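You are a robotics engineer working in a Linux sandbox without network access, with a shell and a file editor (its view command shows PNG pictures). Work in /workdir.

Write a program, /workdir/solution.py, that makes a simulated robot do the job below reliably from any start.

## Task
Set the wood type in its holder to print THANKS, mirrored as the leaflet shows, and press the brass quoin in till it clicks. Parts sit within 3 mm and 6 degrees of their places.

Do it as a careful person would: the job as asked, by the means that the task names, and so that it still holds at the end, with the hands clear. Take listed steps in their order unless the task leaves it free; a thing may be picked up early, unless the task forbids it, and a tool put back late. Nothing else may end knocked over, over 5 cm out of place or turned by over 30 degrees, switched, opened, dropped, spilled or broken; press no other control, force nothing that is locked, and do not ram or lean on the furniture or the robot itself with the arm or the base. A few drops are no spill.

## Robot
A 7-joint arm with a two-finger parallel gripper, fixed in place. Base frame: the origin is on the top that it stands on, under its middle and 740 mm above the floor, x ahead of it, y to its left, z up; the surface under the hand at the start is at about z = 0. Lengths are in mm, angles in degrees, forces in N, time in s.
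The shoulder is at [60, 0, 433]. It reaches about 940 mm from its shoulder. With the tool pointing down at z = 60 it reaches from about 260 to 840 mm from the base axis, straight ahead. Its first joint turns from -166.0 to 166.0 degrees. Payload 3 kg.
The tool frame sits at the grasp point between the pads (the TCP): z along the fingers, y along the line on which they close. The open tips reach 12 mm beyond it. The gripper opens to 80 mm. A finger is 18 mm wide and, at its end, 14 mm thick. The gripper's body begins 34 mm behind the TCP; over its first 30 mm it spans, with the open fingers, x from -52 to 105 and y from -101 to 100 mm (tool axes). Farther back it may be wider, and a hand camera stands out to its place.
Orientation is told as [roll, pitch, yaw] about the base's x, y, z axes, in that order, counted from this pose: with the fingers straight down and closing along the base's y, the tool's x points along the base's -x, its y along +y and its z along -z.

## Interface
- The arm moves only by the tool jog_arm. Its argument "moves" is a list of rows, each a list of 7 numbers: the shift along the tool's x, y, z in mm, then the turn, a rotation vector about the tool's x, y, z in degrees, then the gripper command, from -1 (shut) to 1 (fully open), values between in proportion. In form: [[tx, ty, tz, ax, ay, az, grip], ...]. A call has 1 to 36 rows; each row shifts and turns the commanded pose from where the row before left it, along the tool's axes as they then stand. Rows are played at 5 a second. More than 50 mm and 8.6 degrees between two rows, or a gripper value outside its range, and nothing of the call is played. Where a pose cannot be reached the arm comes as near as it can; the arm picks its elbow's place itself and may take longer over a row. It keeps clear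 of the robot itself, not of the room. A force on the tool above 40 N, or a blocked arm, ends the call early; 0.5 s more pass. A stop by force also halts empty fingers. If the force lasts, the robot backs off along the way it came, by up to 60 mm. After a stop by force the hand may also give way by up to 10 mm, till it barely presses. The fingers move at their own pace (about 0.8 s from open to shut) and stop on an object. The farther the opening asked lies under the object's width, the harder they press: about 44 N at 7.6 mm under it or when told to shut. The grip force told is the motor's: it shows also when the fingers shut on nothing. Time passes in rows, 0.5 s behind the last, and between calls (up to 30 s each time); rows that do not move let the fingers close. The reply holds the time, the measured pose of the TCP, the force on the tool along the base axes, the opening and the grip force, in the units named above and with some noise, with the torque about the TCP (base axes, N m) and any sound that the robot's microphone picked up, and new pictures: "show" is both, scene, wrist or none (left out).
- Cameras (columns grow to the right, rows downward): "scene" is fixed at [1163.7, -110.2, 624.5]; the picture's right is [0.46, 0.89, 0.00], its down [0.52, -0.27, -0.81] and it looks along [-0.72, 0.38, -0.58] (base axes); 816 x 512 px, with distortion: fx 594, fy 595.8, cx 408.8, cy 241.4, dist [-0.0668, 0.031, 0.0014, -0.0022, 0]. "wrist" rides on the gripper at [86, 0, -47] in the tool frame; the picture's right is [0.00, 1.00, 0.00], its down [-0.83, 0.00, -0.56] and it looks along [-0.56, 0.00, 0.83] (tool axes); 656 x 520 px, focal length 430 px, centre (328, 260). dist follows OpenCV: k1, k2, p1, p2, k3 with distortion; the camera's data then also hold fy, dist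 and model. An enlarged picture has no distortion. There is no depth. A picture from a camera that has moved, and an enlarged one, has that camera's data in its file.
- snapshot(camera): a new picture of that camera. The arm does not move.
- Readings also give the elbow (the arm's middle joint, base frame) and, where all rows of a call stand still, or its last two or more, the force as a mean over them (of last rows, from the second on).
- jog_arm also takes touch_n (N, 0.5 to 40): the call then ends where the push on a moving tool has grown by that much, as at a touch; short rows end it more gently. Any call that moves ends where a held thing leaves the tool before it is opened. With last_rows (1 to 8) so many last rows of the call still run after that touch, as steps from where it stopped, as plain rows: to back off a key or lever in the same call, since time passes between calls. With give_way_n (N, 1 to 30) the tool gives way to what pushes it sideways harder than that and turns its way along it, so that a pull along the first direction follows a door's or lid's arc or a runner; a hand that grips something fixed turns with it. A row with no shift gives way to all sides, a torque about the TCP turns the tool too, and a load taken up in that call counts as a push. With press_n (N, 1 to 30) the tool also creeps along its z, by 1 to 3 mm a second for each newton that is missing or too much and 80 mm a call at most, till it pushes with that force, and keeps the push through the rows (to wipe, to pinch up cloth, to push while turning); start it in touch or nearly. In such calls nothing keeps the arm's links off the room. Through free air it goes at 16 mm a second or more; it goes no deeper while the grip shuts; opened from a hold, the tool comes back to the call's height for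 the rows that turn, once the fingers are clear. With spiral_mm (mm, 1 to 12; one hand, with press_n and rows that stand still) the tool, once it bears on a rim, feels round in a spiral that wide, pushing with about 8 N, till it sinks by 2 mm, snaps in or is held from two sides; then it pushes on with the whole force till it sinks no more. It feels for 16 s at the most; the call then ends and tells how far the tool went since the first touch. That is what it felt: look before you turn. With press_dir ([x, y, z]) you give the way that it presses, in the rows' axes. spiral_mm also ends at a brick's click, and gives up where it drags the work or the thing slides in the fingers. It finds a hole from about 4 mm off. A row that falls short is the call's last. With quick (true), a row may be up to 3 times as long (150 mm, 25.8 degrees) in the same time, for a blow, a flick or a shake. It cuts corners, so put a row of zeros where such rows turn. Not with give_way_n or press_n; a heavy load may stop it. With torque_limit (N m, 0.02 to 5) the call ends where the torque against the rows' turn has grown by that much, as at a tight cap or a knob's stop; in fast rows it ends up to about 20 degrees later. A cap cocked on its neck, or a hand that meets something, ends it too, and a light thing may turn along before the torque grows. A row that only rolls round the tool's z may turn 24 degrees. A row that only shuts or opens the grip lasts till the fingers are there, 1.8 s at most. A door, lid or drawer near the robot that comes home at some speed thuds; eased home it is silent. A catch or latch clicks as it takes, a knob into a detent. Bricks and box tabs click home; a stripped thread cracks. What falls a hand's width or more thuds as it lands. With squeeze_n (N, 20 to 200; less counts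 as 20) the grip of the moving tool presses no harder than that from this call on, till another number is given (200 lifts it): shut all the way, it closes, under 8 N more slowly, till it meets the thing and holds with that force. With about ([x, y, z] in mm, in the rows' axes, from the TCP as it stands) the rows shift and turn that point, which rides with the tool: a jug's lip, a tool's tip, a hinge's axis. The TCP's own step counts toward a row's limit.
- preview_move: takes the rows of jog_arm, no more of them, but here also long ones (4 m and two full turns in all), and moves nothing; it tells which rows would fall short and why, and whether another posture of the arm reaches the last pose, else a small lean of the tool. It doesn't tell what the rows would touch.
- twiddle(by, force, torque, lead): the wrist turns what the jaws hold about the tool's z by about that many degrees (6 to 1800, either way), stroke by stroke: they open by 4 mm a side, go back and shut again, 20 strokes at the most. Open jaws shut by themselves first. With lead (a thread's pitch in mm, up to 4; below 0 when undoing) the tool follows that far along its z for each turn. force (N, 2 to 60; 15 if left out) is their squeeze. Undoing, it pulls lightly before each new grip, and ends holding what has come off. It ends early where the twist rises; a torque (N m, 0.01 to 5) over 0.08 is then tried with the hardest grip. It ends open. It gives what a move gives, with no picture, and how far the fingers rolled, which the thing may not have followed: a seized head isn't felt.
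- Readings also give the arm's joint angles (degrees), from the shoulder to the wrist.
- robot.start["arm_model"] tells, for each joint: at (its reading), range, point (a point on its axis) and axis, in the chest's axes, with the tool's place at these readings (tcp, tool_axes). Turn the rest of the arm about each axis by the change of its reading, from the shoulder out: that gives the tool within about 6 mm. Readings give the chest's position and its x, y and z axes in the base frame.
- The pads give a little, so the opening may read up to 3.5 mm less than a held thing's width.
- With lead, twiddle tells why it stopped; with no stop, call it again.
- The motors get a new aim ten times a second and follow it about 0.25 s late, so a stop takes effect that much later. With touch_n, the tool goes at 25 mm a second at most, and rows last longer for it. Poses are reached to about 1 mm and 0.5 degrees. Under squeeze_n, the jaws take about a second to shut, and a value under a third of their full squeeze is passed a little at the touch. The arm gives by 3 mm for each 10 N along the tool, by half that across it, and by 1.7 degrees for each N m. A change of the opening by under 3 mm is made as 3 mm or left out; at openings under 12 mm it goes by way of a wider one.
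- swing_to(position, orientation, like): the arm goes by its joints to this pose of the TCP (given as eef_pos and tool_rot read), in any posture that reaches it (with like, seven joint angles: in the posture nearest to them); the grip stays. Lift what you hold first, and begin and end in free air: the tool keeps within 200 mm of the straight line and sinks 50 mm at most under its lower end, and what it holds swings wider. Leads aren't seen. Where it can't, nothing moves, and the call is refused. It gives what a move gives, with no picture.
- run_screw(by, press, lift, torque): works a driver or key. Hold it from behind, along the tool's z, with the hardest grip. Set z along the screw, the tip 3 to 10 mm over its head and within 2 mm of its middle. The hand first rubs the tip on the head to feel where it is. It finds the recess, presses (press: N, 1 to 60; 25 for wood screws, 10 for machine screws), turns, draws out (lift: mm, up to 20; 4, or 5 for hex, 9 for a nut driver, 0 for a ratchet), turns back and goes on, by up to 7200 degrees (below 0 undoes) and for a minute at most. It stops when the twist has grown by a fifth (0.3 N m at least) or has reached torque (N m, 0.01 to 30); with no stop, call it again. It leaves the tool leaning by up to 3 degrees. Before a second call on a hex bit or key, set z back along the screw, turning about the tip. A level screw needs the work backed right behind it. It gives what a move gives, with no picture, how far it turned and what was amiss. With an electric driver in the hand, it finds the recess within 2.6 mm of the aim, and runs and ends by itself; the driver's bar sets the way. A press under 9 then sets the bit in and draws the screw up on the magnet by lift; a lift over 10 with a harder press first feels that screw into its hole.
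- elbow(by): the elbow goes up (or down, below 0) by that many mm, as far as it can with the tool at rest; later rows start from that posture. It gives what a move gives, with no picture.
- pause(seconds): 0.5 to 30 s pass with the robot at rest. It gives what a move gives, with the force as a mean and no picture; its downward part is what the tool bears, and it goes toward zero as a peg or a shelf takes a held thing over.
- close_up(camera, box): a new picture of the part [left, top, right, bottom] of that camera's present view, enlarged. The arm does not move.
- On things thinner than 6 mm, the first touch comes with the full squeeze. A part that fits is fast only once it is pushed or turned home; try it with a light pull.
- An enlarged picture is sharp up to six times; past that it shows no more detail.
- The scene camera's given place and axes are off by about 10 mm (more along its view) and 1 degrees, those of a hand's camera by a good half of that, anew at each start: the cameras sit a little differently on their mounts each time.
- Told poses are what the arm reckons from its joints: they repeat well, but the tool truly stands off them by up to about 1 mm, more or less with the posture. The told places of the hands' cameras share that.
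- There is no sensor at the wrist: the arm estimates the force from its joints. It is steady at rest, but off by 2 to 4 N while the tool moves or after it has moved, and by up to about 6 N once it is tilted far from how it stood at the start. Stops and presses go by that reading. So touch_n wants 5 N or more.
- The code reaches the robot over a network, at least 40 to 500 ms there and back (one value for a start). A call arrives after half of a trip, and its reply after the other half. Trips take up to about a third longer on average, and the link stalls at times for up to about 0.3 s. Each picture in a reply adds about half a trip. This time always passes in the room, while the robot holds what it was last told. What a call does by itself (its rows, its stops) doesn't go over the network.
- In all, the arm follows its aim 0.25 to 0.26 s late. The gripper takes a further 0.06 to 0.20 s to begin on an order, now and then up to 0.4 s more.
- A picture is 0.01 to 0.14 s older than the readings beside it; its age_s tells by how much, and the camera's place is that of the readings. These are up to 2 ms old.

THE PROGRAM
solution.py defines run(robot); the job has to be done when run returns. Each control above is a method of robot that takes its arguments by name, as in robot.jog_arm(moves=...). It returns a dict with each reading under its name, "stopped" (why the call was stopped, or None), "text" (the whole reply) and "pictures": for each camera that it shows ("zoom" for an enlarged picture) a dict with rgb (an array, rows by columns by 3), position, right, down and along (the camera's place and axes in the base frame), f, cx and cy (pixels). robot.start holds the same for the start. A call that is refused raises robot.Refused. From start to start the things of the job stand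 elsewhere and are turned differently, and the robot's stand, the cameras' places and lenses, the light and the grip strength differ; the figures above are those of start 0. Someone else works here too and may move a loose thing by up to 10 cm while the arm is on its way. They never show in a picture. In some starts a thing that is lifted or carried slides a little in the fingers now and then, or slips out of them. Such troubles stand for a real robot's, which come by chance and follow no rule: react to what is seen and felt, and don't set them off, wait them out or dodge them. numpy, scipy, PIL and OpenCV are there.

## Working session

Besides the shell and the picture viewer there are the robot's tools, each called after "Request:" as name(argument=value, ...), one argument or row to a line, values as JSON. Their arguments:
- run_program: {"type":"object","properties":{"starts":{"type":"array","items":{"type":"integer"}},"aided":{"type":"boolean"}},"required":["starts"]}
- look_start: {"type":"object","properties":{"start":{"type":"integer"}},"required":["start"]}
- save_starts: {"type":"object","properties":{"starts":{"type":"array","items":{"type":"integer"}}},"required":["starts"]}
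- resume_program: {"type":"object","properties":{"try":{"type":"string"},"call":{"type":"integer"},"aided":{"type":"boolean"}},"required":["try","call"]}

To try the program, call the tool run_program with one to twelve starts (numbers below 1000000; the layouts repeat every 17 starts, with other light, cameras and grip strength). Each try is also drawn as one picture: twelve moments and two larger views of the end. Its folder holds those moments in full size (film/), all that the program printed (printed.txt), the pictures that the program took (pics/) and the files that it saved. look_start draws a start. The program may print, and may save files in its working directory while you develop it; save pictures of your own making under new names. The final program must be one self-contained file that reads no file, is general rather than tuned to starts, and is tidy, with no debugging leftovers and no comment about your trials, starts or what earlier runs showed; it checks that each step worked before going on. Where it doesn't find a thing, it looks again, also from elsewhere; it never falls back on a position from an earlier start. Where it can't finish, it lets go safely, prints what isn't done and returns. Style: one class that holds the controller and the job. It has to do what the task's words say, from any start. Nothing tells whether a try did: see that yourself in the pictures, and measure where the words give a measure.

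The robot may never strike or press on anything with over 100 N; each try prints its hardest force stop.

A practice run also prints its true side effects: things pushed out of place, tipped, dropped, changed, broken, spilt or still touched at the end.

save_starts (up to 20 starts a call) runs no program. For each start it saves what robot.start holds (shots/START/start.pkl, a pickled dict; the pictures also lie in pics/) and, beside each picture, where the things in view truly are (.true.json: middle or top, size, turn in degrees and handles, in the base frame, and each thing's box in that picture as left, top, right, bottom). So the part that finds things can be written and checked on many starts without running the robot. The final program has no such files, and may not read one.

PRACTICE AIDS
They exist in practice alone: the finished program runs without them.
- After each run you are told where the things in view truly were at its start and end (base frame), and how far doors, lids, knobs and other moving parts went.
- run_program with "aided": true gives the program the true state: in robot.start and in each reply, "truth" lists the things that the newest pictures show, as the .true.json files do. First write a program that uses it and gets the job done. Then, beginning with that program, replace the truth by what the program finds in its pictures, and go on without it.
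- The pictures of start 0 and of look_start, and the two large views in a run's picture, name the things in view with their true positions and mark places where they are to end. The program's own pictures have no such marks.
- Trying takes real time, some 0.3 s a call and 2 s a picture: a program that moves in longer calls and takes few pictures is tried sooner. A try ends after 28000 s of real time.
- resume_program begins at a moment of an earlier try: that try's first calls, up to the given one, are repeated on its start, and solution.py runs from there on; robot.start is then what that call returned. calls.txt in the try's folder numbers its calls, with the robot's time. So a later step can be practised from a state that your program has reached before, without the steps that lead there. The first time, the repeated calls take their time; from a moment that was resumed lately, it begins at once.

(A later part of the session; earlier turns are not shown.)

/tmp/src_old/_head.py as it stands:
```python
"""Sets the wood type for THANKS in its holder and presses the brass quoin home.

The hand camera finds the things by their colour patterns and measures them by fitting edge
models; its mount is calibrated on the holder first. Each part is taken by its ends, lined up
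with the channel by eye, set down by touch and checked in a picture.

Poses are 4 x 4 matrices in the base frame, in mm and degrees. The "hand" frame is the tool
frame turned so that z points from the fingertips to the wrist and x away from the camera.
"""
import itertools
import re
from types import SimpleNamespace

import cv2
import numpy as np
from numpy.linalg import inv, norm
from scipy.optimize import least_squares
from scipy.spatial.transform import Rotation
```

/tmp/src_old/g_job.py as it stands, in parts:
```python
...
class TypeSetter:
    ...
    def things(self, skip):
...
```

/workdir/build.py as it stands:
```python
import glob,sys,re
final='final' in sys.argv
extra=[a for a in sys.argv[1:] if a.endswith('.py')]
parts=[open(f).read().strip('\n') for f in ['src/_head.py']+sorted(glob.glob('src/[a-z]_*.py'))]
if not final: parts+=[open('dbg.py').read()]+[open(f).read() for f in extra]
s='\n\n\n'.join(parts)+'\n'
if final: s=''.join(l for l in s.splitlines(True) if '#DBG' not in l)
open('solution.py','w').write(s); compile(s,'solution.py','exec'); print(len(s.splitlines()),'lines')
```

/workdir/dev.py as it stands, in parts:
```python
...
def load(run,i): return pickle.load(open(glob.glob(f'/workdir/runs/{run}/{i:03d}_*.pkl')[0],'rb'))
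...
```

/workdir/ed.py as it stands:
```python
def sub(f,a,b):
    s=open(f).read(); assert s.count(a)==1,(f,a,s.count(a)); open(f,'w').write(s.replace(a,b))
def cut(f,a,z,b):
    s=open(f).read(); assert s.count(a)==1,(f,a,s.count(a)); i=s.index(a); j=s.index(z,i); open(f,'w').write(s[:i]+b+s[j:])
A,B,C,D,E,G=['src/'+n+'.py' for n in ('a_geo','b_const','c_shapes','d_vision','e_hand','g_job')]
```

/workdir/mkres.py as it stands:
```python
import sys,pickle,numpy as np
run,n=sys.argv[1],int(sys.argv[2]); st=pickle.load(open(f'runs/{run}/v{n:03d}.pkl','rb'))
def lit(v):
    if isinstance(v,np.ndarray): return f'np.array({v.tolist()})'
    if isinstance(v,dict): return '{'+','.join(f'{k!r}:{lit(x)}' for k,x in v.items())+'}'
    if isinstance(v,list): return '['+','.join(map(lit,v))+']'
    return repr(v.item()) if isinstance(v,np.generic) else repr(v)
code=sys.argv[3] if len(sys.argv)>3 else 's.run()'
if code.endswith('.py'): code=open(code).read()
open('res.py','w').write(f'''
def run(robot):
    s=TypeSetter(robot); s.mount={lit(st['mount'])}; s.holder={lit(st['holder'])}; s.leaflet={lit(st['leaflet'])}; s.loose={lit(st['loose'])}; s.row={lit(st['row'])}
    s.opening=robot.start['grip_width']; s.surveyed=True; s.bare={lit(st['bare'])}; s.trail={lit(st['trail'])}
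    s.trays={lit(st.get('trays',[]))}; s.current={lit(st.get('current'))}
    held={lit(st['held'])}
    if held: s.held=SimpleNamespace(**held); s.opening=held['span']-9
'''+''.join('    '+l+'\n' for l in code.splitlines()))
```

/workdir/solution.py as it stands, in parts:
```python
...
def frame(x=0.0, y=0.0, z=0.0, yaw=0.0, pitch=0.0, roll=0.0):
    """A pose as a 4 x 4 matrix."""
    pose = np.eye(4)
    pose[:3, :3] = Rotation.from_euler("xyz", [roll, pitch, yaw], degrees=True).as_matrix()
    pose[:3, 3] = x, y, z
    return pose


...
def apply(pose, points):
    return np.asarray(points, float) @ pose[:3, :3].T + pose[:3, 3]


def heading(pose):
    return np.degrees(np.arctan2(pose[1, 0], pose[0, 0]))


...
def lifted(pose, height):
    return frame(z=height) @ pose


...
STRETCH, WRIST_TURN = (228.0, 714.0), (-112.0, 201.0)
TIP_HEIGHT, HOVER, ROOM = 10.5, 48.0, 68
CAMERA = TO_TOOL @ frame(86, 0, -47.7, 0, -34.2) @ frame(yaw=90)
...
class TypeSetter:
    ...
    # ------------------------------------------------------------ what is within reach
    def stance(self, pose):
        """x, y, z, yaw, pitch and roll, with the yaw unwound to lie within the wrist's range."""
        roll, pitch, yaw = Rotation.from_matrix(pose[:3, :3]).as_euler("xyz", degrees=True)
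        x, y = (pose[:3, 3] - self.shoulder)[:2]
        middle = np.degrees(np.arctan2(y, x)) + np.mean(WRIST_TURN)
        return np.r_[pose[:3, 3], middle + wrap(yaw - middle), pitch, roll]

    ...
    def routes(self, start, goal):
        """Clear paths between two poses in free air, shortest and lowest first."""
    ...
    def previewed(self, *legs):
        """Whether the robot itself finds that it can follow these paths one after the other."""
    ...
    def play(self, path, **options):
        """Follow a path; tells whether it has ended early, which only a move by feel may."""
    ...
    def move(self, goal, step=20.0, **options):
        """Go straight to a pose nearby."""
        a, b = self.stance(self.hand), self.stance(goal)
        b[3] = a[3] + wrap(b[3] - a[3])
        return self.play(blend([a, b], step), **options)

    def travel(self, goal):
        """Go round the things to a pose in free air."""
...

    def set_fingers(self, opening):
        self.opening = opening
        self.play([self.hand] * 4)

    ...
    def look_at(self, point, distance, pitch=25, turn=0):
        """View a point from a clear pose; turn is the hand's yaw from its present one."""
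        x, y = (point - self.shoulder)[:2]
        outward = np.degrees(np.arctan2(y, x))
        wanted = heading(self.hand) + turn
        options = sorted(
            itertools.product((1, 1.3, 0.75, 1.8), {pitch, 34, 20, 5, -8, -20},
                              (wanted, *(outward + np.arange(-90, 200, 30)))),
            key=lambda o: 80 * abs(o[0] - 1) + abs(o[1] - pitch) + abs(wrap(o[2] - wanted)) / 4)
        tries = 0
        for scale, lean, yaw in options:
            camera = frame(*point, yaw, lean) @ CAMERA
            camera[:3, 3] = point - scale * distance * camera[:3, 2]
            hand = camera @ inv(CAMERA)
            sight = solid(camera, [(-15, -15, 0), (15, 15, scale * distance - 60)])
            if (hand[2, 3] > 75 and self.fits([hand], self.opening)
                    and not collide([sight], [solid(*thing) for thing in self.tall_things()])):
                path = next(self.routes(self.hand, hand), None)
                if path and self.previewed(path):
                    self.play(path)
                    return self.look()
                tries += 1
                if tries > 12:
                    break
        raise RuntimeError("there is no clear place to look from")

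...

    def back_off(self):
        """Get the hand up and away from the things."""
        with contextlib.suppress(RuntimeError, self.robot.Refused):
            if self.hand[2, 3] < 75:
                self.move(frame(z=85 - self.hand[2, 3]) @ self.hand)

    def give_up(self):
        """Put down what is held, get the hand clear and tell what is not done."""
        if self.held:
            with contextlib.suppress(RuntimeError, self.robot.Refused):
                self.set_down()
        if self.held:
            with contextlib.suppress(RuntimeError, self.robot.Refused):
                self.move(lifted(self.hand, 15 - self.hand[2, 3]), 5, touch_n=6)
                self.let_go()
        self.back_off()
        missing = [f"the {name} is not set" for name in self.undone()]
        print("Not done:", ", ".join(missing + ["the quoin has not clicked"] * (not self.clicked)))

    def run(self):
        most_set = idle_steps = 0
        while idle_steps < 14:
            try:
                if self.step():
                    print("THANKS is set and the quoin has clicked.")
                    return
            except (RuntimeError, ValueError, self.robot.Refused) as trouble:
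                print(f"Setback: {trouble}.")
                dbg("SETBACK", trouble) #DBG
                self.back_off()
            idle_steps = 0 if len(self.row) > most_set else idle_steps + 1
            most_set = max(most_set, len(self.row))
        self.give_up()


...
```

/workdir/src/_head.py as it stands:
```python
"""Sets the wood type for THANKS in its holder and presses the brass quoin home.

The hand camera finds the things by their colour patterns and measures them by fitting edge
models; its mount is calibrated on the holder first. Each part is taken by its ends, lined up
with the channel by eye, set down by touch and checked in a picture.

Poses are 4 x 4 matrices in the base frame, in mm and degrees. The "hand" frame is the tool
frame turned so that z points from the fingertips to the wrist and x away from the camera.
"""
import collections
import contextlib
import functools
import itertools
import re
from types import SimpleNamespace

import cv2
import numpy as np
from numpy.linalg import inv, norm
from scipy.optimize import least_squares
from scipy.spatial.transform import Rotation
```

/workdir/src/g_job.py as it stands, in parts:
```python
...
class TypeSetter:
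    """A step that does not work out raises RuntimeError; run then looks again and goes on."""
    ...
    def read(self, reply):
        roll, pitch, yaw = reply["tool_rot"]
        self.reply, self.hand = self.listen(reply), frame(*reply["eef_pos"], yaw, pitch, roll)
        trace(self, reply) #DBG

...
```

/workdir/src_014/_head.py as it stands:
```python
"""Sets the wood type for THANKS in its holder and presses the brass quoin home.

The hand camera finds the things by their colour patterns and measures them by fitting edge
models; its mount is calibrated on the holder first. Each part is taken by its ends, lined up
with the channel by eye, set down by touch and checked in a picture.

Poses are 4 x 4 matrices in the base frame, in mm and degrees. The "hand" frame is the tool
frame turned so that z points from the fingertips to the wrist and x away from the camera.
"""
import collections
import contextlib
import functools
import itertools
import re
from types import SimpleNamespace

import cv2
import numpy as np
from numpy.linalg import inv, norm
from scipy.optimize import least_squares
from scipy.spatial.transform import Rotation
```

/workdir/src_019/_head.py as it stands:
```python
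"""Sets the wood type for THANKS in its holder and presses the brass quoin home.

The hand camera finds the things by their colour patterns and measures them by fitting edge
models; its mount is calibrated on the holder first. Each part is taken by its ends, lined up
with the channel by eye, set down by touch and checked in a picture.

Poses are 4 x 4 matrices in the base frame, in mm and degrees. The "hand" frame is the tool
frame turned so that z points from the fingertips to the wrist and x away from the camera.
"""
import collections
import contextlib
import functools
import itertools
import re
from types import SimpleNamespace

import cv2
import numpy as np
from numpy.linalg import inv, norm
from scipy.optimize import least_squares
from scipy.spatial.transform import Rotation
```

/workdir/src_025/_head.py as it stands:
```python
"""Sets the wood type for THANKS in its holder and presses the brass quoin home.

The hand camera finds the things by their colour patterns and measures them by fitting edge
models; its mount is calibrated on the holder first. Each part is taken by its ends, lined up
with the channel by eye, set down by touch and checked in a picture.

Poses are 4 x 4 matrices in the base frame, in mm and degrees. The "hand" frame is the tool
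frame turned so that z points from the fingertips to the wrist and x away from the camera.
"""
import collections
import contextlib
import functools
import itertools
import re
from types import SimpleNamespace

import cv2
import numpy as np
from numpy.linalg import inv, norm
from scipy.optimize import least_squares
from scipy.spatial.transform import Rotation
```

```bash
cd /workdir && python3 -c "
import pickle,numpy as np
s=pickle.load(open('shots/0/start.pkl','rb'))
for k,v in s['arm_model'].items(): print(k, v)
print(s['joint angles'], [k for k in s])
"; python3 - <<'E'
import re,glob,numpy as np,os
os.chdir('/workdir')
for f in sorted(glob.glob('runs/0[123]*/log.txt')):
    q=np.array([[int(v) for v in m.split(',')] for m in re.findall(r' q\[([^\]]*)\]',open(f).read())])
    if len(q) and (q[:,5].min()<8 or abs(q[:,4]).max()>80): print(f, q.min(0), q.max(0))
E
```

```text
at [39.21, -2.07, 1.48, 134.19, 0.07, 47.88, 40.65]
range [[-164.0, 164.0], [-99.0, 99.0], [-164.0, 164.0], [6.0, 174.0], [-164.0, 164.0], [-33.0, 179.0], [-209.0, 119.0]]
point [[60.0, 0.0, 0.0], [60.0, 0.0, 0.0], [51.2, -7.2, 315.8], [113.7, 46.5, 318.8], [371.7, 268.2, 122.4], [371.7, 268.2, 122.4], [438.5, 325.5, 15.4]]
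axis [[0.0, 0.0, 1.0], [-0.6322, 0.7748, 0.0], [-0.0279, -0.0228, 0.9994], [-0.6519, 0.7583, -0.0009], [0.5628, 0.483, -0.6708], [-0.6513, 0.7588, 0.0], [0.0, 0.0, -1.0]]
slides [False, False, False, False, False, False, False]
tcp [438.5, 325.5, -84.6]
tool_axes [[-1.0, 0.0002, 0.0], [0.0002, 1.0, 0.0], [0.0, 0.0, -1.0]]
[39.2, -2.1, 1.5, 134.2, 0.1, 47.9, 40.7] ['stopped', 'text', 'time_s', 'eef_pos', 'tool_rot', 'wrist_force', 'wrist_torque', 'grip_width', 'grip_force', 'joint angles', 'elbow', 'chest position', 'chest axes', 'pictures', 'arm_model']
runs/010_start2/log.txt [-60  28  -4 113 -24   2 -96] [-10  38  19 145 -17  62 -25]
runs/011_start12/log.txt [-100  -41   -3   47  -94  -25 -130] [  1  80  57 170  51  97 119]
runs/011_start14/log.txt [-108  -16  -23   35 -124  -24 -123] [ 39  95 117 164  24 100 104]
runs/011_start3/log.txt [ -11   -8  -12   94 -112  -11  -95] [ 58  58  30 166  44  96  59]
runs/011_start5/log.txt [ -56   -3  -19   41 -135   21 -186] [ 55  96  66 150  32  98  57]
runs/014_start103/log.txt [ -52  -18  -49  102  -60  -24 -123] [ 42  54  12 168  57  95  54]
runs/014_start106/log.txt [   8  -18   -5   77 -112  -14 -126] [ 57  61  28 160  19 110  66]
runs/014_start108/log.txt [  -7   -6  -12   57  -74  -11 -155] [ 61  80  32 157  49  97  88]
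runs/014_start109/log.txt [ -32  -20  -42   76  -91  -28 -116] [ 18  67  10 161  35 106  56]
runs/014_start3/log.txt [ -11  -84 -105   69 -132  -12 -192] [164  66  34 168  36 121  60]
runs/014_start5/log.txt [ -61   -3  -18   42 -136  -26 -176] [ 55  96  68 170  32 104  57]
runs/016_start103/log.txt [ -71   26    8  153   14  -30 -119] [-20  47  68 168 123 -16 -14]
runs/018_start3/log.txt [  -4    0  -16   44 -132    6 -147] [ 42  85  33 141  25 102  82]
runs/019_start103/log.txt [ -95  -18  -41   38 -162  -30 -172] [ 24  91  57 165  35  98 111]
runs/019_start106/log.txt [ -33  -18  -21   42 -156  -16 -152] [ 85  90  53 161  18  97 118]
runs/019_start109/log.txt [ -56  -20  -42   44  -71  -29 -158] [ 18  82  35 169  47 100  56]
runs/020_start109/log.txt [ -42   31  -51   45  -84   -1 -162] [ 37  68  30 134  28  92  42]
runs/021_start207/log.txt [ -40  -14  -35   49 -140  -14 -170] [ 87  81  61 164  37 103  59]
runs/021_start208/log.txt [  -5  -11  -65   45 -152  -25 -160] [108  84  24 160  51  97  59]
runs/021_start209/log.txt [ -55  -21  -70   41 -152  -25 -188] [121  96  65 170  70  98 119]
runs/021_start212/log.txt [ -19   -3  -17   56 -158  -25 -156] [ 55  79  42 161  82  95  85]
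runs/021_start214/log.txt [  -7   -8  -32   40 -112  -12 -153] [ 69  88  33 158  53  98  65]
runs/021_start216/log.txt [-103  -20  -92   42 -143  -25 -190] [102  89  59 170 110 121 102]
runs/021_start217/log.txt [-115  -24  -60   34 -163  -21 -178] [ 39  87  83 170  58 116  77]
runs/021_start218/log.txt [ -31  -14  -70   41 -130  -27 -152] [ 99  89  30 169 107  96  97]
runs/024_start207/log.txt [  -6    8  -33   87 -156    3 -172] [ 82  55  22 156  32  77  37]
runs/025_start306/log.txt [ -34  -19  -25   45 -164   -4 -152] [ 48  83  81 161  49  99 119]
runs/025_start307/log.txt [-104  -17  -11   42 -157  -23 -167] [  8  89  54 169  38  96  92]
runs/025_start308/log.txt [-102  -10  -19   69 -153  -22 -155] [ 19  74  69 170  25  96 104]
runs/025_start309/log.txt [ -58  -15  -15   58 -159  -11 -171] [ 58  75  59 164  39  96 103]
runs/025_start312/log.txt [ -51   -5  -78   57 -164  -33 -157] [127  81  72 159  60  96 119]
runs/025_start313/log.txt [-119   -2  -40   40 -161  -19 -143] [ 44  92  72 168  32 100 119]
runs/025_start315/log.txt [  -9   -5  -15   42 -159  -22 -181] [ 59  95  40 166  53  99  82]
runs/025_start317/log.txt [ -42  -25  -70   49 -164  -24 -197] [109  79  50 166  71  98 106]
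runs/025_start321/log.txt [ -45  -29  -94   46  -42  -32 -172] [ 85  84  20 160 114 103  71]
runs/025_start322/log.txt [  -6   -9  -18   44 -119   -6 -133] [ 56  85  34 155  57  99  94]
runs/026_start307/log.txt [ -51  -17  -18   40  -51  -23 -169] [ 10  84  25 169  52  96  58]
runs/026_start321/log.txt [ -45  -29  -94   55  -38  -22 -165] [ 86  77  31 165  73  99  66]
runs/027_start408/log.txt [  -2  -24  -59   47 -122  -22 -161] [ 88  84  26 163  39  99  66]
runs/027_start409/log.txt [ -65  -17  -65   47  -75  -30 -169] [ 53  84  40 169  78  95  71]
runs/027_start411/log.txt [ -16  -16  -20   49 -111  -26 -144] [ 69  75  37 164  34  96  66]
runs/027_start413/log.txt [ -52  -21  -29   42 -139  -29 -185] [ 45  96  64 166  51 118 101]
runs/027_start416/log.txt [ -30  -21  -56   36  -83  -33 -158] [104  90  39 168 128 114  80]
runs/027_start418/log.txt [ -36   -5  -60   40 -156  -28 -198] [105  89  51 164  92  97 112]
runs/027_start421/log.txt [-144  -23  -27   43 -152  -16 -173] [-11  88 123 169  26  97  65]
runs/027_start423/log.txt [ -87  -25  -27   48 -153  -26 -178] [  8  84  55 170  52  98 116]
runs/028_start410/log.txt [ -80  -19  -35   64 -153  -20 -148] [  6  69  39 166  27  95  62]
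runs/028_start412/log.txt [ -46  -19  -13   42 -164  -15 -152] [ 64  99  79 162  14  98 119]
runs/028_start414/log.txt [ -29  -15  -30   55 -156  -18 -152] [ 62  83  45 166  62  97 112]
runs/028_start415/log.txt [ -53  -26  -82   44  -45  -30 -178] [108  84  24 169 116 110  48]
runs/028_start416/log.txt [ -45  -20  -26   58 -116   -6 -160] [ 57  77  53 161  32 102  74]
runs/028_start417/log.txt [  19  -26  -56   42  -51  -23 -186] [111  93  32 166  63  99  87]
runs/028_start418/log.txt [ -28   -5  -41   41 -164  -26 -174] [ 88  87  42 158  46  97  70]
runs/028_start419/log.txt [ -31   -9  -46   47 -137  -29 -187] [ 88  80  56 166  56  96  68]
runs/028_start420/log.txt [ -80  -19  -42   50  -87  -32 -149] [ 34  70  51 169  88 100 100]
runs/028_start422/log.txt [ -64  -16  -69   39 -151  -33 -151] [126  95  88 162  39 119 119]
runs/028_start424/log.txt [ -25  -18  -21   49 -158  -14 -198] [ 59  82  52 166  68 100  87]
runs/029_start307/log.txt [ -51  -17  -18   41  -51  -24 -169] [ 10  84  25 169  51  95  58]
runs/029_start321/log.txt [ -28  -29  -95   55  -26   10 -177] [ 86  77  -1 160 114  99  64]
runs/029_start422/log.txt [ -43  -16  -32   39 -123  -28 -130] [ 47  95  57 162  39  96  98]
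runs/029_start424/log.txt [   1  -16  -23   54  -78  -19 -133] [ 53  80  28 165  68 100  82]
runs/031_start5105/log.txt [ -60   -8  -27   41 -138  -27 -179] [ 64  96  68 169  57  97  69]
runs/031_start5107/log.txt [ -49  -27  -16   45 -132  -24 -146] [ 11  85  33 169  29 100  59]
runs/031_start5108/log.txt [   2  -12  -36   62 -128  -20 -139] [ 76  75  29 160  74  95  77]
runs/035_start5109/log.txt [  18  -18  -29   43  -43  -22 -184] [ 71  92  33 167  65  99  72]
runs/035_start5110/log.txt [   1  -25  -56   40 -118  -13 -156] [ 68  88  21 159  40  97  52]
runs/035_start5111/log.txt [ -52  -13   24   41 -116   23 -121] [ 14  86  73 156   9  96  90]
runs/035_start5112/log.txt [-133  -22   -4   47 -124   -5 -129] [ -2  76  81 169  49 104 119]
runs/035_start5113/log.txt [ -44  -19  -32   60 -116  -29  -77] [  8  57   3 161  33  98  85]
runs/035_start5114/log.txt [   7  -13  -59   45  -22  -28 -173] [105  86  20 165 119  97  70]
runs/035_start5115/log.txt [ -63  -18  -16   55  -51  -22 -158] [  6  80  36 171  60  95  93]
runs/035_start5116/log.txt [   3  -19  -14   42  -87  -18 -132] [ 44  86  34 165  60 102  94]
```

```bash
cd /workdir && tail -5 runs/035_start5113/calls.txt | cut -c1-250; grep -n "" runs/035_start5113/calls.txt | sed -n 55,75p | cut -c1-200; cat src/a_geo.py; cat src/e_hand.py
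```

```text
238 137.8 s preview_move
239 138.0 s preview_move
240 138.2 s preview_move
241 138.3 s preview_move
242 138.5 s preview_move
55:55 98.6 s jog_arm
56:56 100.5 s jog_arm
57:57 102.8 s jog_arm
58:58 104.9 s jog_arm
59:59 106.1 s jog_arm
60:60 107.4 s jog_arm
61:61 107.5 s preview_move
62:62 107.7 s preview_move
63:63 107.9 s preview_move
64:64 108.0 s preview_move
65:65 108.2 s preview_move
66:66 108.4 s preview_move
67:67 108.5 s preview_move
68:68 108.7 s preview_move
69:69 108.8 s preview_move
70:70 109.0 s preview_move
71:71 109.1 s preview_move
72:72 109.4 s preview_move
73:73 109.6 s preview_move
74:74 109.8 s preview_move
75:75 109.9 s preview_move
# ---------------------------------------------------------------- geometry
def frame(x=0.0, y=0.0, z=0.0, yaw=0.0, pitch=0.0, roll=0.0):
    """A pose as a 4 x 4 matrix."""
    pose = np.eye(4)
    pose[:3, :3] = Rotation.from_euler("xyz", [roll, pitch, yaw], degrees=True).as_matrix()
    pose[:3, 3] = x, y, z
    return pose


def nudge(step):
    """The pose of a shift (three numbers) and a rotation vector (three more)."""
    pose = frame(*step[:3])
    pose[:3, :3] = Rotation.from_rotvec(step[3:], degrees=True).as_matrix()
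    return pose


def between(a, b):
    """Shift and rotation vector from pose a to pose b, in the axes of a."""
    rel = inv(a) @ b
    return np.r_[rel[:3, 3], Rotation.from_matrix(rel[:3, :3]).as_rotvec(degrees=True)]


def apply(pose, points):
    return np.asarray(points, float) @ pose[:3, :3].T + pose[:3, 3]


def heading(pose):
    return np.degrees(np.arctan2(pose[1, 0], pose[0, 0]))


def tilt(pose):
    return np.degrees(np.arccos(np.clip(pose[2, 2], -1, 1)))


def wrap(angle):
    return (angle + 180.0) % 360.0 - 180.0


def corners(box):
    return np.array(list(itertools.product(*zip(*box))), float)


def rectangle(x0, x1, y0, y1):
    return [(x0, y0), (x1, y0), (x1, y1), (x0, y1)]


def lifted(pose, height):
    return frame(z=height) @ pose


def solid(pose, box, margin=0.0):
    """A box as four rows: its centre and its three half edges."""
    low, high = np.array(box, float)
    halves = ((high - low) / 2 + margin)[:, None] * pose[:3, :3].T
    return np.vstack([apply(pose, (low + high) / 2), halves])


def collide(ones, others):
    """Whether any solid of one list cuts any of the other, by separating axes."""
    a, b = np.broadcast_arrays(np.array(ones)[:, None], np.array(others)[None])
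    near = (abs(a[..., 0, :] - b[..., 0, :])
            < (abs(a[..., 1:, :]) + abs(b[..., 1:, :])).sum(axis=2)).all(axis=2)
    a, b = a[near], b[near]
    edges = np.concatenate([a[:, 1:], b[:, 1:]], axis=1)
    crossed = np.cross(a[:, 1:, None], b[:, None, 1:]).reshape(-1, 9, 3)
    axes = np.concatenate([edges, crossed], axis=1).transpose(0, 2, 1)
    apart = abs((a[:, :1] - b[:, :1]) @ axes)[:, 0] > abs(edges @ axes).sum(axis=1) + 1e-6
    return not apart.any(axis=1).all()
# ---------------------------------------------------------------- the hand
def finger_boxes(opening):
    half = opening / 2
    return [np.sort([(-x, side * half, low), (x, side * (half + thick), high)], axis=0)
            for side in (-1, 1) for x, thick, low, high in ((9, 14, -12, 8), (10.5, 27, 8, 34))]


def resting(name, pose):
    """How a part lies: the level frame under its middle, and its size along that frame's axes."""
    low, high = np.array(part_box(name))
    up = abs(pose[2, :3]).argmax()
    along = 0 if up == 1 else 1
    size = (high - low)[[3 - up - along, along, up]]
    yaw = np.degrees(np.arctan2(-pose[0, along], pose[1, along]))
    return frame(*apply(pose, (low + high) / 2) - (0, 0, size[2] / 2), yaw), tuple(size)


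@functools.lru_cache
def make_grasps(size):
    """The ways to take a box of this size, plainest first, as poses of the hand in its frame.

    A square grasp holds the box flat by its ends, with the fingertips above the holder's rails.
    """
    grasps = []
    tips = max(size[2] - 12.5, min(TIP_HEIGHT, size[2] - 10))
    for side, pitch, twist, slide, play in itertools.product(
            (0, 180, 90, 270), (0, 8, -8, 15, -15, -20, 22, 30, 36, 42),
            (0, 10, -10, 20, -20, 28, -28), (0, -0.22, 0.22), (16, 8)):
        other, span = size[:2] if side % 180 == 0 else size[1::-1]
        lean, skew = np.radians([abs(pitch), abs(twist)])
        height = tips + 12 * np.cos(lean) + 9 * np.sin(lean)
        grasps.append(SimpleNamespace(
            pose=frame(yaw=side) @ frame(slide * other, 0, height, twist, pitch), side=side,
            span=span, opening=min(80.0, span + play + other * np.sin(skew)),
            square=side % 180 == 0 and not twist,
            cost=max(pitch, -1.5 * pitch) + 2.5 * abs(twist) + 65 * abs(slide) + 2 * (16 - play)))
    return sorted(grasps, key=lambda grasp: grasp.cost)


def landings(name, in_hand):
    """Poses of the hand for letting go of a part over the origin, best first.

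    A part that lies over is rolled a quarter turn towards upright; where the hand would then
    meet the ground first, the part falls the last bit.
    """
    part = apply(in_hand, corners(part_box(name)))
    body = np.concatenate([corners(box) for box in HAND_BOXES + finger_boxes(LENGTH)])
    options = []
    for pitch in range(-20, 77, 3):
        hand = frame(pitch=pitch)
        points = apply(hand, part)
        lowest = points[:, 2].min()
        fall = max(0.0, lowest + 8 - apply(hand, body)[:, 2].min())
        quarters, lean = divmod(tilt(hand @ in_hand), 90)
        options.append(SimpleNamespace(
            pose=frame(*-points.mean(axis=0)[:2], fall - lowest) @ hand, fall=fall,
            cost=100 * quarters + lean ** 2 / (2 * WIDTH[name]) + fall))
    return sorted(options, key=lambda option: option.cost)


def blend(stops, step):
    """Poses through the stops (x, y, z, yaw, pitch, roll), each within one row of the last."""
    path = [frame(*stops[0])]
    for a, b in zip(stops, stops[1:]):
        count = int(np.ceil(max(norm((b - a)[:3]) / step, abs(b - a)[3:].sum() / 7.5, 1)))
        path += [frame(*(a + (b - a) * (i + 1) / count)) for i in range(count)]
    return path
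```

```bash
cd /workdir && cat > exp_sw.py <<'E'
r=s.robot
print(s.reply['joint angles'])
x, y = (s.hand[:3, 3] - s.shoulder)[:2]
outward = np.degrees(np.arctan2(y, x))
above = s.shoulder * (1, 1, 0) + apply(frame(yaw=outward), (500, 0, 420))
rot=s.hand.copy(); rot[:3,3]=0
ok=None
for lean in (0, 20, 40, 60):
    goal = frame(*above, outward, -lean) @ frame(yaw=-outward) @ rot
    path=next(s.routes(s.hand,goal),None)
    good=path and s.previewed(path)
    print(lean, s.stance(goal).round(), path and len(path), good)
    if good and ok is None: ok=path
s.play(ok)
print(s.reply['joint angles'], s.reply['eef_pos'], s.reply['tool_rot'])
try:
    rep=r.swing_to(position=[*map(float,above)], orientation=[0,0,float(outward)], like=[float(outward),0,0,120,0,60,0])
    print(rep['text']); s.read(rep)
except r.Refused as e: print('refused',e)
E
python3 mkres.py 035_start5113 11 exp_sw.py && sed -i 's/^    held={.*/    held=None/' res.py && python3 build.py res.py && tail -32 solution.py | cut -c1-150 | head -8
```

```text
1521 lines
        for u in seen.pixels: cv2.circle(_S['im'],tuple((((u+.5)*2-.5)*16).astype(int)),18,(255,0,0),-1,cv2.LINE_AA,4)
    cv2.imwrite(f"o{_S['n']:03d}.jpg",_S['im'][...,::-1],[1,80])




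def run(robot):
    s=TypeSetter(robot); s.mount=np.array([[0.9999526535652243, -0.007155970789563083, -0.0065941420916716545, -0.7424030388658842], [0.00714024134762
```

Request:
resume_program(
  try="035_start5113",
  call=60,
)

```text
start 5113: the program ran to its end; ended at 114 s after 6 calls; force stops 0; side effects: none; picture: runs/036_start5113/film.png
truly, at the start (base frame, mm): iron type holder middle [547.0, -204.0, 11.0], turned -176.0 degrees; letter t block middle [281.0, -103.0, 18.0], turned -48.0 degrees; letter h block middle [668.0, -351.0, 18.0], turned -57.0 degrees; letter a block middle [349.0, -53.0, 18.0], turned -59.0 degrees; letter n block middle [307.0, 7.0, 18.0], turned -49.0 degrees; letter k block middle [746.0, -312.0, 18.0], turned -64.0 degrees; letter s block middle [717.0, -434.0, 18.0], turned -62.0 degrees; brass quoin middle [718.0, -377.0, 17.0], turned -59.0 degrees; wood type leaflet middle [733.0, -6.0, 133.0], turned -46.0 degrees; wood type tray middle [294.0, -50.0, 8.0], turned -53.0 degrees; letter e block middle [238.0, -43.0, 18.0], turned -56.0 degrees
truly, at the end (base frame, mm): iron type holder middle [547.0, -204.0, 11.0], turned -176.0 degrees; letter t block middle [470.0, -209.0, 24.0], turned -176.0 degrees; letter h block middle [668.0, -351.0, 18.0], turned -57.0 degrees; letter a block middle [349.0, -53.0, 18.0], turned -59.0 degrees; letter n block middle [307.0, 7.0, 18.0], turned -49.0 degrees; letter k block middle [746.0, -312.0, 18.0], turned -64.0 degrees; letter s block middle [717.0, -434.0, 18.0], turned -62.0 degrees; brass quoin middle [718.0, -377.0, 17.0], turned -59.0 degrees
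[-8.4, 45.3, -31.5, 119.9, -112.5, -28.6, 83.0]
0 [ 506. -227.  420.    4.   -8.   -0.] 9 False
20 [ 506. -227.  420.    7.  -25.  -11.] 9 False
40 [ 506. -227.  420.   15.  -41.  -26.] 11 True
60 [ 506. -227.  420.   32.  -54.  -49.] 18 True
[-20.9, -10.2, -21.5, 144.2, -93.9, -12.3, 50.5] [506.9, -227.4, 419.8] [-25.5, -40.9, 14.6]
time_s: 114.0
eef_pos: [505.1, -226.1, 419.7]
tool_rot: [-0.1, 0.0, -26.8]
wrist_force: [0.4, 0.7, 0.3]
wrist_torque: [-0.02, -0.07, -0.11]
grip_width: 52.4
grip_force: 0.1
joint angles: [-26.4, -7.5, -0.5, 129.0, -0.2, 58.5, 0.0]
elbow: [96.0, -18.9, 756.9]
chest position: [0.0, 0.1, 432.9]
chest axes: [[1.0, 0.0, 0.0], [0.0, 1.0, 0.0], [0.0, 0.0, 1.0]]
```

```bash
cd /workdir && cp -r src src_035 && python3 - <<'E'
from ed import *
sub(G,'''    def stance(self, pose):
        """x, y, z, yaw, pitch and roll, with the yaw unwound to lie within the wrist's range."""
        roll, pitch, yaw = Rotation.from_matrix(pose[:3, :3]).as_euler("xyz", degrees=True)
        x, y = (pose[:3, 3] - self.shoulder)[:2]
        middle = np.degrees(np.arctan2(y, x)) + np.mean(WRIST_TURN)
''','''    def bearing(self, point):
        """The direction in which a point lies from the shoulder."""
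        x, y = (point - self.shoulder)[:2]
        return np.degrees(np.arctan2(y, x))

    def stance(self, pose):
        """x, y, z, yaw, pitch and roll, with the yaw unwound to lie within the wrist's range."""
        roll, pitch, yaw = Rotation.from_matrix(pose[:3, :3]).as_euler("xyz", degrees=True)
        middle = self.bearing(pose[:3, 3]) + np.mean(WRIST_TURN)
''')
sub(G,'''        x, y = (point - self.shoulder)[:2]
        outward = np.degrees(np.arctan2(y, x))
        wanted = heading(self.hand) + turn
''','''        wanted = heading(self.hand) + turn
''')
sub(G,'''(wanted, *(outward + np.arange(-90, 200, 30)))),''','''(wanted, *(self.bearing(point) + np.arange(-90, 200, 30)))),''')
sub(G,'''        x, y = (point - self.shoulder)[:2]
        return np.degrees(np.arctan2(y, x)) - heading(self.hand)
''','''        return self.bearing(point) - heading(self.hand)
''')
sub(G,'''    def set_fingers(self, opening):
''','''    def untwist(self):
        """Rise high above the things and bring the arm into its plain posture there.

        The hand leans outward on the way up if the wrist is at the end of its range.
        """
        outward = float(self.bearing(self.hand[:3, 3]))
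        above = self.shoulder * (1, 1, 0) + apply(frame(yaw=outward), (500, 0, 420))
        turned = frame(yaw=-outward) @ frame(*-self.hand[:3, 3]) @ self.hand
        for lean in (0, 20, 40, 60):
            with contextlib.suppress(RuntimeError):
                self.travel(frame(*above, outward, -lean) @ turned)
                break
        if self.hand[2, 3] < above[2] - 30:
            return self.move(lifted(self.hand, 60))
        self.read(self.robot.swing_to(position=above.tolist(), orientation=[0, 0, outward],
                                      like=[outward, *PLAIN_POSTURE]))

    def set_fingers(self, opening):
''')
sub(G,'''    def back_off(self):
        """Get the hand up and away from the things."""
        with contextlib.suppress(RuntimeError, self.robot.Refused):
            if self.hand[2, 3] < 75:
                self.move(frame(z=85 - self.hand[2, 3]) @ self.hand)
''','''    def back_off(self, stuck=False):
        """Get the hand up and away from the things; an arm that is stuck takes another posture."""
        with contextlib.suppress(RuntimeError, self.robot.Refused):
            if self.hand[2, 3] < 75:
                self.move(lifted(self.hand, 85 - self.hand[2, 3]))
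            if stuck:
                self.untwist()
''')
sub(G,'''        while idle_steps < 14:
            try:
''','''        while idle_steps < 14:
            last_reply = self.reply
            try:
''')
sub(G,'''                self.back_off()
            idle_steps''','''                self.back_off(stuck=self.reply is last_reply)
            idle_steps''')
sub(B,'''TIP_HEIGHT, HOVER, ROOM''','''PLAIN_POSTURE = (0, 0, 125, 0, 55, 0)   # the second to the seventh joint
TIP_HEIGHT, HOVER, ROOM''')
E
python3 mkres.py 035_start5113 11 && sed -i 's/^    held={.*/    held=None/' res.py && sed -i "s/s.row={}/s.row={'T':PLACES['T']}/" res.py && python3 build.py res.py && tail -8 solution.py | cut -c1-100
```

```text
1525 lines
def run(robot):
    s=TypeSetter(robot); s.mount=np.array([[0.9999526535652243, -0.007155970789563083, -0.0065941420
    s.opening=robot.start['grip_width']; s.surveyed=True; s.bare=[np.array([547.5, -317.5, 0.0]),np.
    s.trays=[np.array([[-0.5150380749100543, -0.8571673007021123, 0.0, 729.4090214652136], [0.857167
    held=None
    if held: s.held=SimpleNamespace(**held); s.opening=held['span']-9
    s.run()
```

Request:
resume_program(
  try="035_start5113",
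  call=60,
)

```text
start 5113: the program ran to its end; ended at 342 s after 196 calls; force stops 0; side effects: none; picture: runs/037_start5113/film.png
truly, at the start (base frame, mm): iron type holder middle [547.0, -204.0, 11.0], turned -176.0 degrees; letter t block middle [281.0, -103.0, 18.0], turned -48.0 degrees; letter h block middle [668.0, -351.0, 18.0], turned -57.0 degrees; letter a block middle [349.0, -53.0, 18.0], turned -59.0 degrees; letter n block middle [307.0, 7.0, 18.0], turned -49.0 degrees; letter k block middle [746.0, -312.0, 18.0], turned -64.0 degrees; letter s block middle [717.0, -434.0, 18.0], turned -62.0 degrees; brass quoin middle [718.0, -377.0, 17.0], turned -59.0 degrees; wood type leaflet middle [733.0, -6.0, 133.0], turned -46.0 degrees; wood type tray middle [294.0, -50.0, 8.0], turned -53.0 degrees; letter e block middle [238.0, -43.0, 18.0], turned -56.0 degrees
truly, at the end (base frame, mm): iron type holder middle [547.0, -204.0, 11.0], turned -176.0 degrees; letter t block middle [470.0, -209.0, 24.0], turned -176.0 degrees; letter h block middle [496.0, -207.0, 24.0], turned 4.0 degrees; letter a block middle [525.0, -205.0, 24.0], turned -176.0 degrees; letter n block middle [554.0, -203.0, 24.0], turned 4.0 degrees; letter k block middle [581.0, -202.0, 24.0], turned -176.0 degrees; letter s block middle [606.0, -200.0, 24.0], turned -176.0 degrees; brass quoin middle [628.0, -199.0, 23.0], turned 4.0 degrees; wood type leaflet middle [733.0, -6.0, 133.0], turned -46.0 degrees; quoin tray middle [729.0, -371.0, 8.0], turned -59.0 degrees; letter y block middle [789.0, -382.0, 18.0], turned -56.0 degrees; wood type tray middle [294.0, -50.0, 8.0], turned -53.0 degrees; letter e block middle [238.0, -43.0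, 18.0], turned -56.0 degrees
Setback: there is no clear place to look from.
THANKS is set and the quoin has clicked.
```

```bash
cd /workdir && python3 - <<'E'
from ed import *
sub(G,'''self.back_off(stuck=self.reply is last_reply)''','''self.back_off(stuck=self.reply is last_reply or idle_steps % 4 == 3)''')
import re,glob,numpy as np
c=[]
for f in sorted(glob.glob('runs/02[578]*/log.txt')+glob.glob('runs/03[15]*/log.txt')):
    run=f.split('/')[1]; p=0
    calls=[(int(l.split()[0]),float(l.split()[1])) for l in open(f.replace('log.txt','calls.txt')) if re.match(r'\d+ [\d.]+ s',l)]
    for l in open(f):
        m=re.match(r'\d+s p(\d+)',l)
        if m: p=int(m.group(1))
        m=re.match(r'\s+\. ([\d.]+) \[([^\]]*)\] \[([^\]]*)\].* w([\d.]+) g([\d.]+) q\[([^\]]*)\]',l)
        if m and p>8:
            t=float(m.group(1)); pos=[float(v) for v in m.group(2).split(',')]; q=[int(v) for v in m.group(6).split(',')]
            if pos[2]>72 and float(m.group(5))<3:
                n=[k for k,tt in calls if abs(tt-t)<0.06]
                if n: c.append((run,n[-1],p,t,pos,q))
for name,key in dict(q6=lambda o:o[5][5],q5=lambda o:o[5][4],q5p=lambda o:-o[5][4],q1=lambda o:-abs(o[5][0]),q7=lambda o:-o[5][6],q7n=lambda o:o[5][6],q3=lambda o:-abs(o[5][2]),r=lambda o:np.hypot(o[4][0]-60,o[4][1])).items():
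    print(name)
    for o in sorted(c,key=lambda o:key(o)+o[3]/40)[:3]: print('  ',o)
E
```

```text
q6
   ('028_start415', 45, 10, 77.8, [558.7, -137.6, 153.3], [27, 40, -42, 146, -18, -30, -132])
   ('028_start415', 46, 10, 78.8, [558.5, -137.6, 153.2], [27, 40, -42, 146, -18, -30, -132])
   ('025_start312', 104, 16, 166.5, [467.6, 263.0, 155.0], [97, 54, -64, 147, -41, -32, -88])
q5
   ('025_start306', 50, 10, 95.5, [301.8, 235.6, 76.3], [-34, 51, 48, 157, -164, 43, -55])
   ('025_start306', 86, 15, 166.9, [410.2, 318.2, 83.3], [46, 33, -1, 139, -163, 41, -2])
   ('025_start317', 114, 20, 225.8, [474.9, 121.6, 92.3], [-5, 34, 22, 151, -160, 64, -13])
q5p
   ('027_start416', 199, 39, 422.5, [356.0, 117.1, 92.9], [56, 30, -39, 160, 123, 59, 10])
   ('027_start416', 200, 39, 423.6, [356.0, 117.0, 92.9], [56, 30, -39, 160, 123, 59, 10])
   ('025_start321', 41, 9, 79.3, [342.8, -72.7, 76.4], [34, 33, -27, 154, 103, 15, -80])
q1
   ('027_start421', 265, 44, 503.7, [537.5, -201.3, 473.9], [-144, 34, 123, 140, -47, 37, -151])
   ('027_start421', 266, 44, 504.9, [537.6, -201.3, 473.9], [-144, 34, 123, 140, -47, 37, -151])
   ('035_start5112', 113, 17, 175.1, [312.4, -201.0, 195.0], [-133, 66, 81, 146, -55, 78, 60])
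q7
   ('025_start306', 64, 12, 123.4, [311.6, 254.1, 128.1], [5, 20, 26, 158, -43, 6, 119])
   ('025_start306', 65, 12, 124.5, [311.6, 254.0, 128.1], [5, 20, 26, 158, -43, 6, 119])
   ('035_start5112', 92, 15, 150.1, [327.6, 3.8, 77.7], [-99, 67, 58, 162, -114, 58, 118])
q7n
   ('025_start317', 99, 19, 202.8, [467.7, 120.0, 73.3], [25, 32, -6, 137, -3, 24, -197])
   ('025_start317', 100, 19, 204.1, [467.8, 120.1, 73.4], [25, 32, -6, 137, -2, 24, -197])
   ('027_start418', 173, 28, 325.2, [737.3, 198.1, 77.0], [13, 58, 4, 83, -5, 39, -197])
q3
   ('027_start421', 265, 44, 503.7, [537.5, -201.3, 473.9], [-144, 34, 123, 140, -47, 37, -151])
   ('027_start421', 266, 44, 504.9, [537.6, -201.3, 473.9], [-144, 34, 123, 140, -47, 37, -151])
   ('028_start415', 49, 11, 83.0, [345.7, -45.8, 194.4], [108, 40, -82, 169, 33, 30, -86])
r
   ('028_start420', 41, 9, 75.5, [260.4, -51.1, 79.8], [-21, 22, 9, 168, 41, 12, -10])
   ('028_start420', 42, 9, 76.6, [260.8, -51.1, 79.8], [-20, 22, 9, 168, 41, 12, -10])
   ('035_start5112', 41, 9, 78.0, [261.6, -50.9, 80.0], [-53, 25, 20, 169, -25, 10, 36])
```

```bash
cd /workdir && cat > res.py <<'E'

def run(robot):
    s=TypeSetter(robot); s.opening=robot.start['grip_width']
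    print(s.reply['joint angles'], s.reply['eef_pos'], s.reply['tool_rot'])
    for name in ('jog_arm','swing_to'):
        def wrapped(f=getattr(robot,name),name=name,**k):
            try: r=f(**k)
            except robot.Refused as e: print('refused',e); raise
            print(name,r['time_s'],r['joint angles'],r['eef_pos'],r['tool_rot'],r['stopped']); return r
        setattr(robot,name,wrapped)
    s.back_off(stuck=True)
E
python3 build.py res.py
```

```text
1528 lines
```

Request:
resume_program(
  try="028_start415",
  call=45,
)

```text
start 415: the program ran to its end; ended at 86 s after 3 calls; force stops 0; side effects: none; picture: runs/038_start415/film.png
truly, at the start (base frame, mm): iron type holder middle [597.0, -159.0, 11.0], turned -150.0 degrees; letter t block middle [338.0, -75.0, 18.0], turned -32.0 degrees; letter h block middle [668.0, -368.0, 18.0], turned -43.0 degrees; letter a block middle [391.0, -8.0, 18.0], turned -43.0 degrees; letter n block middle [333.0, 39.0, 18.0], turned -33.0 degrees; letter k block middle [734.0, -311.0, 18.0], turned -50.0 degrees; letter s block middle [736.0, -436.0, 18.0], turned -48.0 degrees; brass quoin middle [723.0, -381.0, 17.0], turned -45.0 degrees; wood type tray middle [337.0, -20.0, 8.0], turned -37.0 degrees; letter e block middle [281.0, -28.0, 18.0], turned -40.0 degrees; wood type leaflet middle [742.0, 49.0, 133.0], turned -43.0 degrees
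truly, at the end (base frame, mm): iron type holder middle [597.0, -159.0, 11.0], turned -150.0 degrees; letter t block middle [359.0, -53.0, 18.0], turned -35.0 degrees; letter h block middle [668.0, -368.0, 18.0], turned -43.0 degrees; letter a block middle [391.0, -8.0, 18.0], turned -43.0 degrees; letter n block middle [333.0, 39.0, 18.0], turned -33.0 degrees; letter k block middle [734.0, -311.0, 18.0], turned -50.0 degrees; letter s block middle [736.0, -436.0, 18.0], turned -48.0 degrees; brass quoin middle [723.0, -381.0, 17.0], turned -45.0 degrees; wood type leaflet middle [742.0, 49.0, 133.0], turned -43.0 degrees
[26.7, 39.7, -41.6, 145.6, -18.0, -29.8, -131.5] [558.9, -137.6, 153.0] [-0.1, 33.8, 148.9]
jog_arm 80.4 [129.5, 21.6, -141.7, 152.2, 8.7, 12.8, -167.4] [542.1, -131.9, 419.9] [-0.1, 34.0, 149.0] None
swing_to 85.7 [-16.4, -7.5, 0.9, 128.9, 0.4, 58.5, -0.5] [541.4, -132.7, 420.2] [0.2, 0.0, -15.2] None
```

Request:
resume_program(
  try="025_start306",
  call=50,
)

```text
start 306: the program ran to its end; ended at 104 s after 3 calls; force stops 0; side effects: none; picture: runs/039_start306/film.png
truly, at the start (base frame, mm): iron type holder middle [533.0, 275.0, 11.0], turned -90.0 degrees; letter t block middle [291.0, 242.0, 18.0], turned 36.0 degrees; letter h block middle [718.0, 191.0, 18.0], turned 10.0 degrees; letter a block middle [249.0, 316.0, 18.0], turned 25.0 degrees; letter n block middle [184.0, 280.0, 18.0], turned 35.0 degrees; letter k block middle [712.0, 279.0, 18.0], turned 3.0 degrees; letter s block middle [813.0, 204.0, 18.0], turned 5.0 degrees; brass quoin middle [762.0, 228.0, 17.0], turned 8.0 degrees
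truly, at the end (base frame, mm): iron type holder middle [533.0, 275.0, 11.0], turned -90.0 degrees; letter t block middle [321.0, 248.0, 19.0], turned -91.0 degrees; letter h block middle [718.0, 191.0, 18.0], turned 10.0 degrees; letter a block middle [249.0, 316.0, 18.0], turned 25.0 degrees; letter n block middle [184.0, 280.0, 18.0], turned 35.0 degrees; letter k block middle [712.0, 279.0, 18.0], turned 3.0 degrees; letter s block middle [813.0, 204.0, 18.0], turned 5.0 degrees; brass quoin middle [762.0, 228.0, 17.0], turned 8.0 degrees; wood type leaflet middle [496.0, 550.0, 133.0], turned 5.0 degrees
[-34.1, 51.2, 48.5, 156.8, -163.7, 42.6, -54.9] [301.6, 235.3, 76.3] [-5.7, 33.2, -148.1]
jog_arm 98.8 [-81.6, 29.8, 122.4, 147.7, -61.2, 25.0, -125.3] [417.0, 349.1, 420.6] [-5.6, 33.3, -147.9] None
swing_to 103.9 [37.4, -7.5, 6.6, 128.9, 1.2, 58.4, -1.1] [418.6, 348.6, 420.2] [0.1, -0.1, 44.4] None
```

Request:
resume_program(
  try="025_start321",
  call=41,
)

```text
start 321: the program ran to its end; ended at 88 s after 4 calls; force stops 0; side effects: none; picture: runs/040_start321/film.png
truly, at the start (base frame, mm): iron type holder middle [540.0, -176.0, 11.0], turned -126.0 degrees; letter t block middle [344.0, -73.0, 18.0], turned -13.0 degrees; letter h block middle [628.0, -339.0, 18.0], turned -36.0 degrees; letter a block middle [372.0, 7.0, 18.0], turned -24.0 degrees; letter n block middle [302.0, 33.0, 18.0], turned -14.0 degrees; letter k block middle [686.0, -274.0, 18.0], turned -43.0 degrees; letter s block middle [703.0, -398.0, 18.0], turned -41.0 degrees; brass quoin middle [684.0, -345.0, 17.0], turned -38.0 degrees; wood type tray middle [325.0, -22.0, 8.0], turned -18.0 degrees; letter e block middle [274.0, -47.0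, 18.0], turned -21.0 degrees; wood type leaflet middle [708.0, 43.0, 133.0], turned -53.0 degrees; quoin tray middle [691.0, -336.0, 8.0], turned -38.0 degrees; letter y block middle [751.0, -324.0, 18.0], turned -35.0 degrees
truly, at the end (base frame, mm): iron type holder middle [540.0, -176.0, 11.0], turned -126.0 degrees; letter t block middle [344.0, -73.0, 18.0], turned -13.0 degrees; letter h block middle [628.0, -339.0, 18.0], turned -36.0 degrees; letter a block middle [372.0, 7.0, 18.0], turned -24.0 degrees; letter n block middle [302.0, 33.0, 18.0], turned -14.0 degrees; letter k block middle [686.0, -274.0, 18.0], turned -43.0 degrees; letter s block middle [703.0, -398.0, 18.0], turned -41.0 degrees; brass quoin middle [684.0, -345.0, 17.0], turned -38.0 degrees; wood type leaflet middle [708.0, 43.0, 133.0], turned -53.0 degrees
[34.1, 32.6, -27.2, 154.0, 102.6, 14.6, -79.5] [342.7, -72.8, 76.3] [-0.2, 0.4, -12.9]
jog_arm 82.5 [89.1, 25.9, -109.5, 127.9, 27.3, 64.1, -22.2] [542.1, -125.0, 420.9] [0.0, 0.0, -13.0] None
jog_arm 83.6 [88.2, 25.5, -108.4, 127.3, 26.7, 64.2, -21.6] [544.0, -124.1, 419.4] [-0.2, 0.4, -13.0] None
swing_to 87.6 [-13.4, -7.3, -1.0, 128.7, -0.1, 58.7, 0.3] [544.2, -124.8, 420.1] [0.0, 0.1, -14.7] None
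```

Request:
resume_program(
  try="035_start5112",
  call=92,
)

```text
start 5112: the program ran to its end; ended at 158 s after 3 calls; force stops 0; side effects: none; picture: runs/041_start5112/film.png
truly, at the start (base frame, mm): iron type holder middle [429.0, -155.0, 11.0], turned -116.0 degrees; letter t block middle [261.0, -51.0, 18.0], turned -44.0 degrees; letter h block middle [551.0, -338.0, 18.0], turned -47.0 degrees; letter a block middle [327.0, 3.0, 18.0], turned -55.0 degrees; letter n block middle [281.0, 61.0, 18.0], turned -45.0 degrees; letter k block middle [621.0, -286.0, 18.0], turned -54.0 degrees; letter s block middle [614.0, -411.0, 18.0], turned -52.0 degrees; brass quoin middle [605.0, -355.0, 17.0], turned -49.0 degrees; quoin tray middle [615.0, -347.0, 8.0], turned -49.0 degrees
truly, at the end (base frame, mm): iron type holder middle [429.0, -155.0, 11.0], turned -116.0 degrees; letter t block middle [395.0, -225.0, 24.0], turned -116.0 degrees; letter h block middle [407.0, -201.0, 24.0], turned -116.0 degrees; letter a block middle [327.0, 3.0, 18.0], turned -55.0 degrees; letter n block middle [281.0, 61.0, 18.0], turned -45.0 degrees; letter k block middle [621.0, -286.0, 18.0], turned -54.0 degrees; letter s block middle [614.0, -411.0, 18.0], turned -52.0 degrees; brass quoin middle [605.0, -355.0, 17.0], turned -49.0 degrees; wood type leaflet middle [594.0, 122.0, 133.0], turned -42.0 degrees
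[-98.6, 66.8, 57.5, 161.7, -113.8, 58.2, 118.2] [327.8, 3.9, 77.7] [-0.3, 0.0, -55.2]
jog_arm 153.2 [-85.7, 59.9, 106.4, 124.0, -56.2, 85.8, 96.4] [558.8, 6.5, 420.0] [-0.3, 0.1, -55.1] None
swing_to 157.9 [-3.2, -7.4, 4.0, 128.9, 0.4, 58.4, -0.2] [559.9, 7.7, 419.8] [-0.2, -0.1, 0.8] None
```

Request:
resume_program(
  try="028_start415",
  call=49,
)

```text
start 415: the program ran to its end; ended at 90 s after 3 calls; force stops 0; side effects: none; picture: runs/042_start415/film.png
truly, at the start (base frame, mm): iron type holder middle [597.0, -159.0, 11.0], turned -150.0 degrees; letter t block middle [338.0, -75.0, 18.0], turned -32.0 degrees; letter h block middle [668.0, -368.0, 18.0], turned -43.0 degrees; letter a block middle [391.0, -8.0, 18.0], turned -43.0 degrees; letter n block middle [333.0, 39.0, 18.0], turned -33.0 degrees; letter k block middle [734.0, -311.0, 18.0], turned -50.0 degrees; letter s block middle [736.0, -436.0, 18.0], turned -48.0 degrees; brass quoin middle [723.0, -381.0, 17.0], turned -45.0 degrees; wood type tray middle [337.0, -20.0, 8.0], turned -37.0 degrees; letter e block middle [281.0, -28.0, 18.0], turned -40.0 degrees; wood type leaflet middle [742.0, 49.0, 133.0], turned -43.0 degrees
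truly, at the end (base frame, mm): iron type holder middle [597.0, -159.0, 11.0], turned -150.0 degrees; letter t block middle [359.0, -53.0, 18.0], turned -35.0 degrees; letter h block middle [668.0, -368.0, 18.0], turned -43.0 degrees; letter a block middle [391.0, -8.0, 18.0], turned -43.0 degrees; letter n block middle [333.0, 39.0, 18.0], turned -33.0 degrees; letter k block middle [734.0, -311.0, 18.0], turned -50.0 degrees; letter s block middle [736.0, -436.0, 18.0], turned -48.0 degrees; brass quoin middle [723.0, -381.0, 17.0], turned -45.0 degrees; wood type leaflet middle [742.0, 49.0, 133.0], turned -43.0 degrees
[107.9, 40.0, -81.5, 168.6, 33.1, 29.6, -85.7] [345.8, -45.7, 194.3] [-0.2, 30.1, 75.0]
jog_arm 85.4 [88.8, 43.1, -98.9, 125.7, 13.8, 64.0, -94.9] [555.0, -79.8, 420.3] [-0.1, 30.1, 75.0] None
swing_to 89.6 [-8.7, -7.3, -0.4, 128.8, 0.0, 58.5, 0.0] [553.9, -79.1, 419.9] [0.0, 0.0, -9.1] None
```

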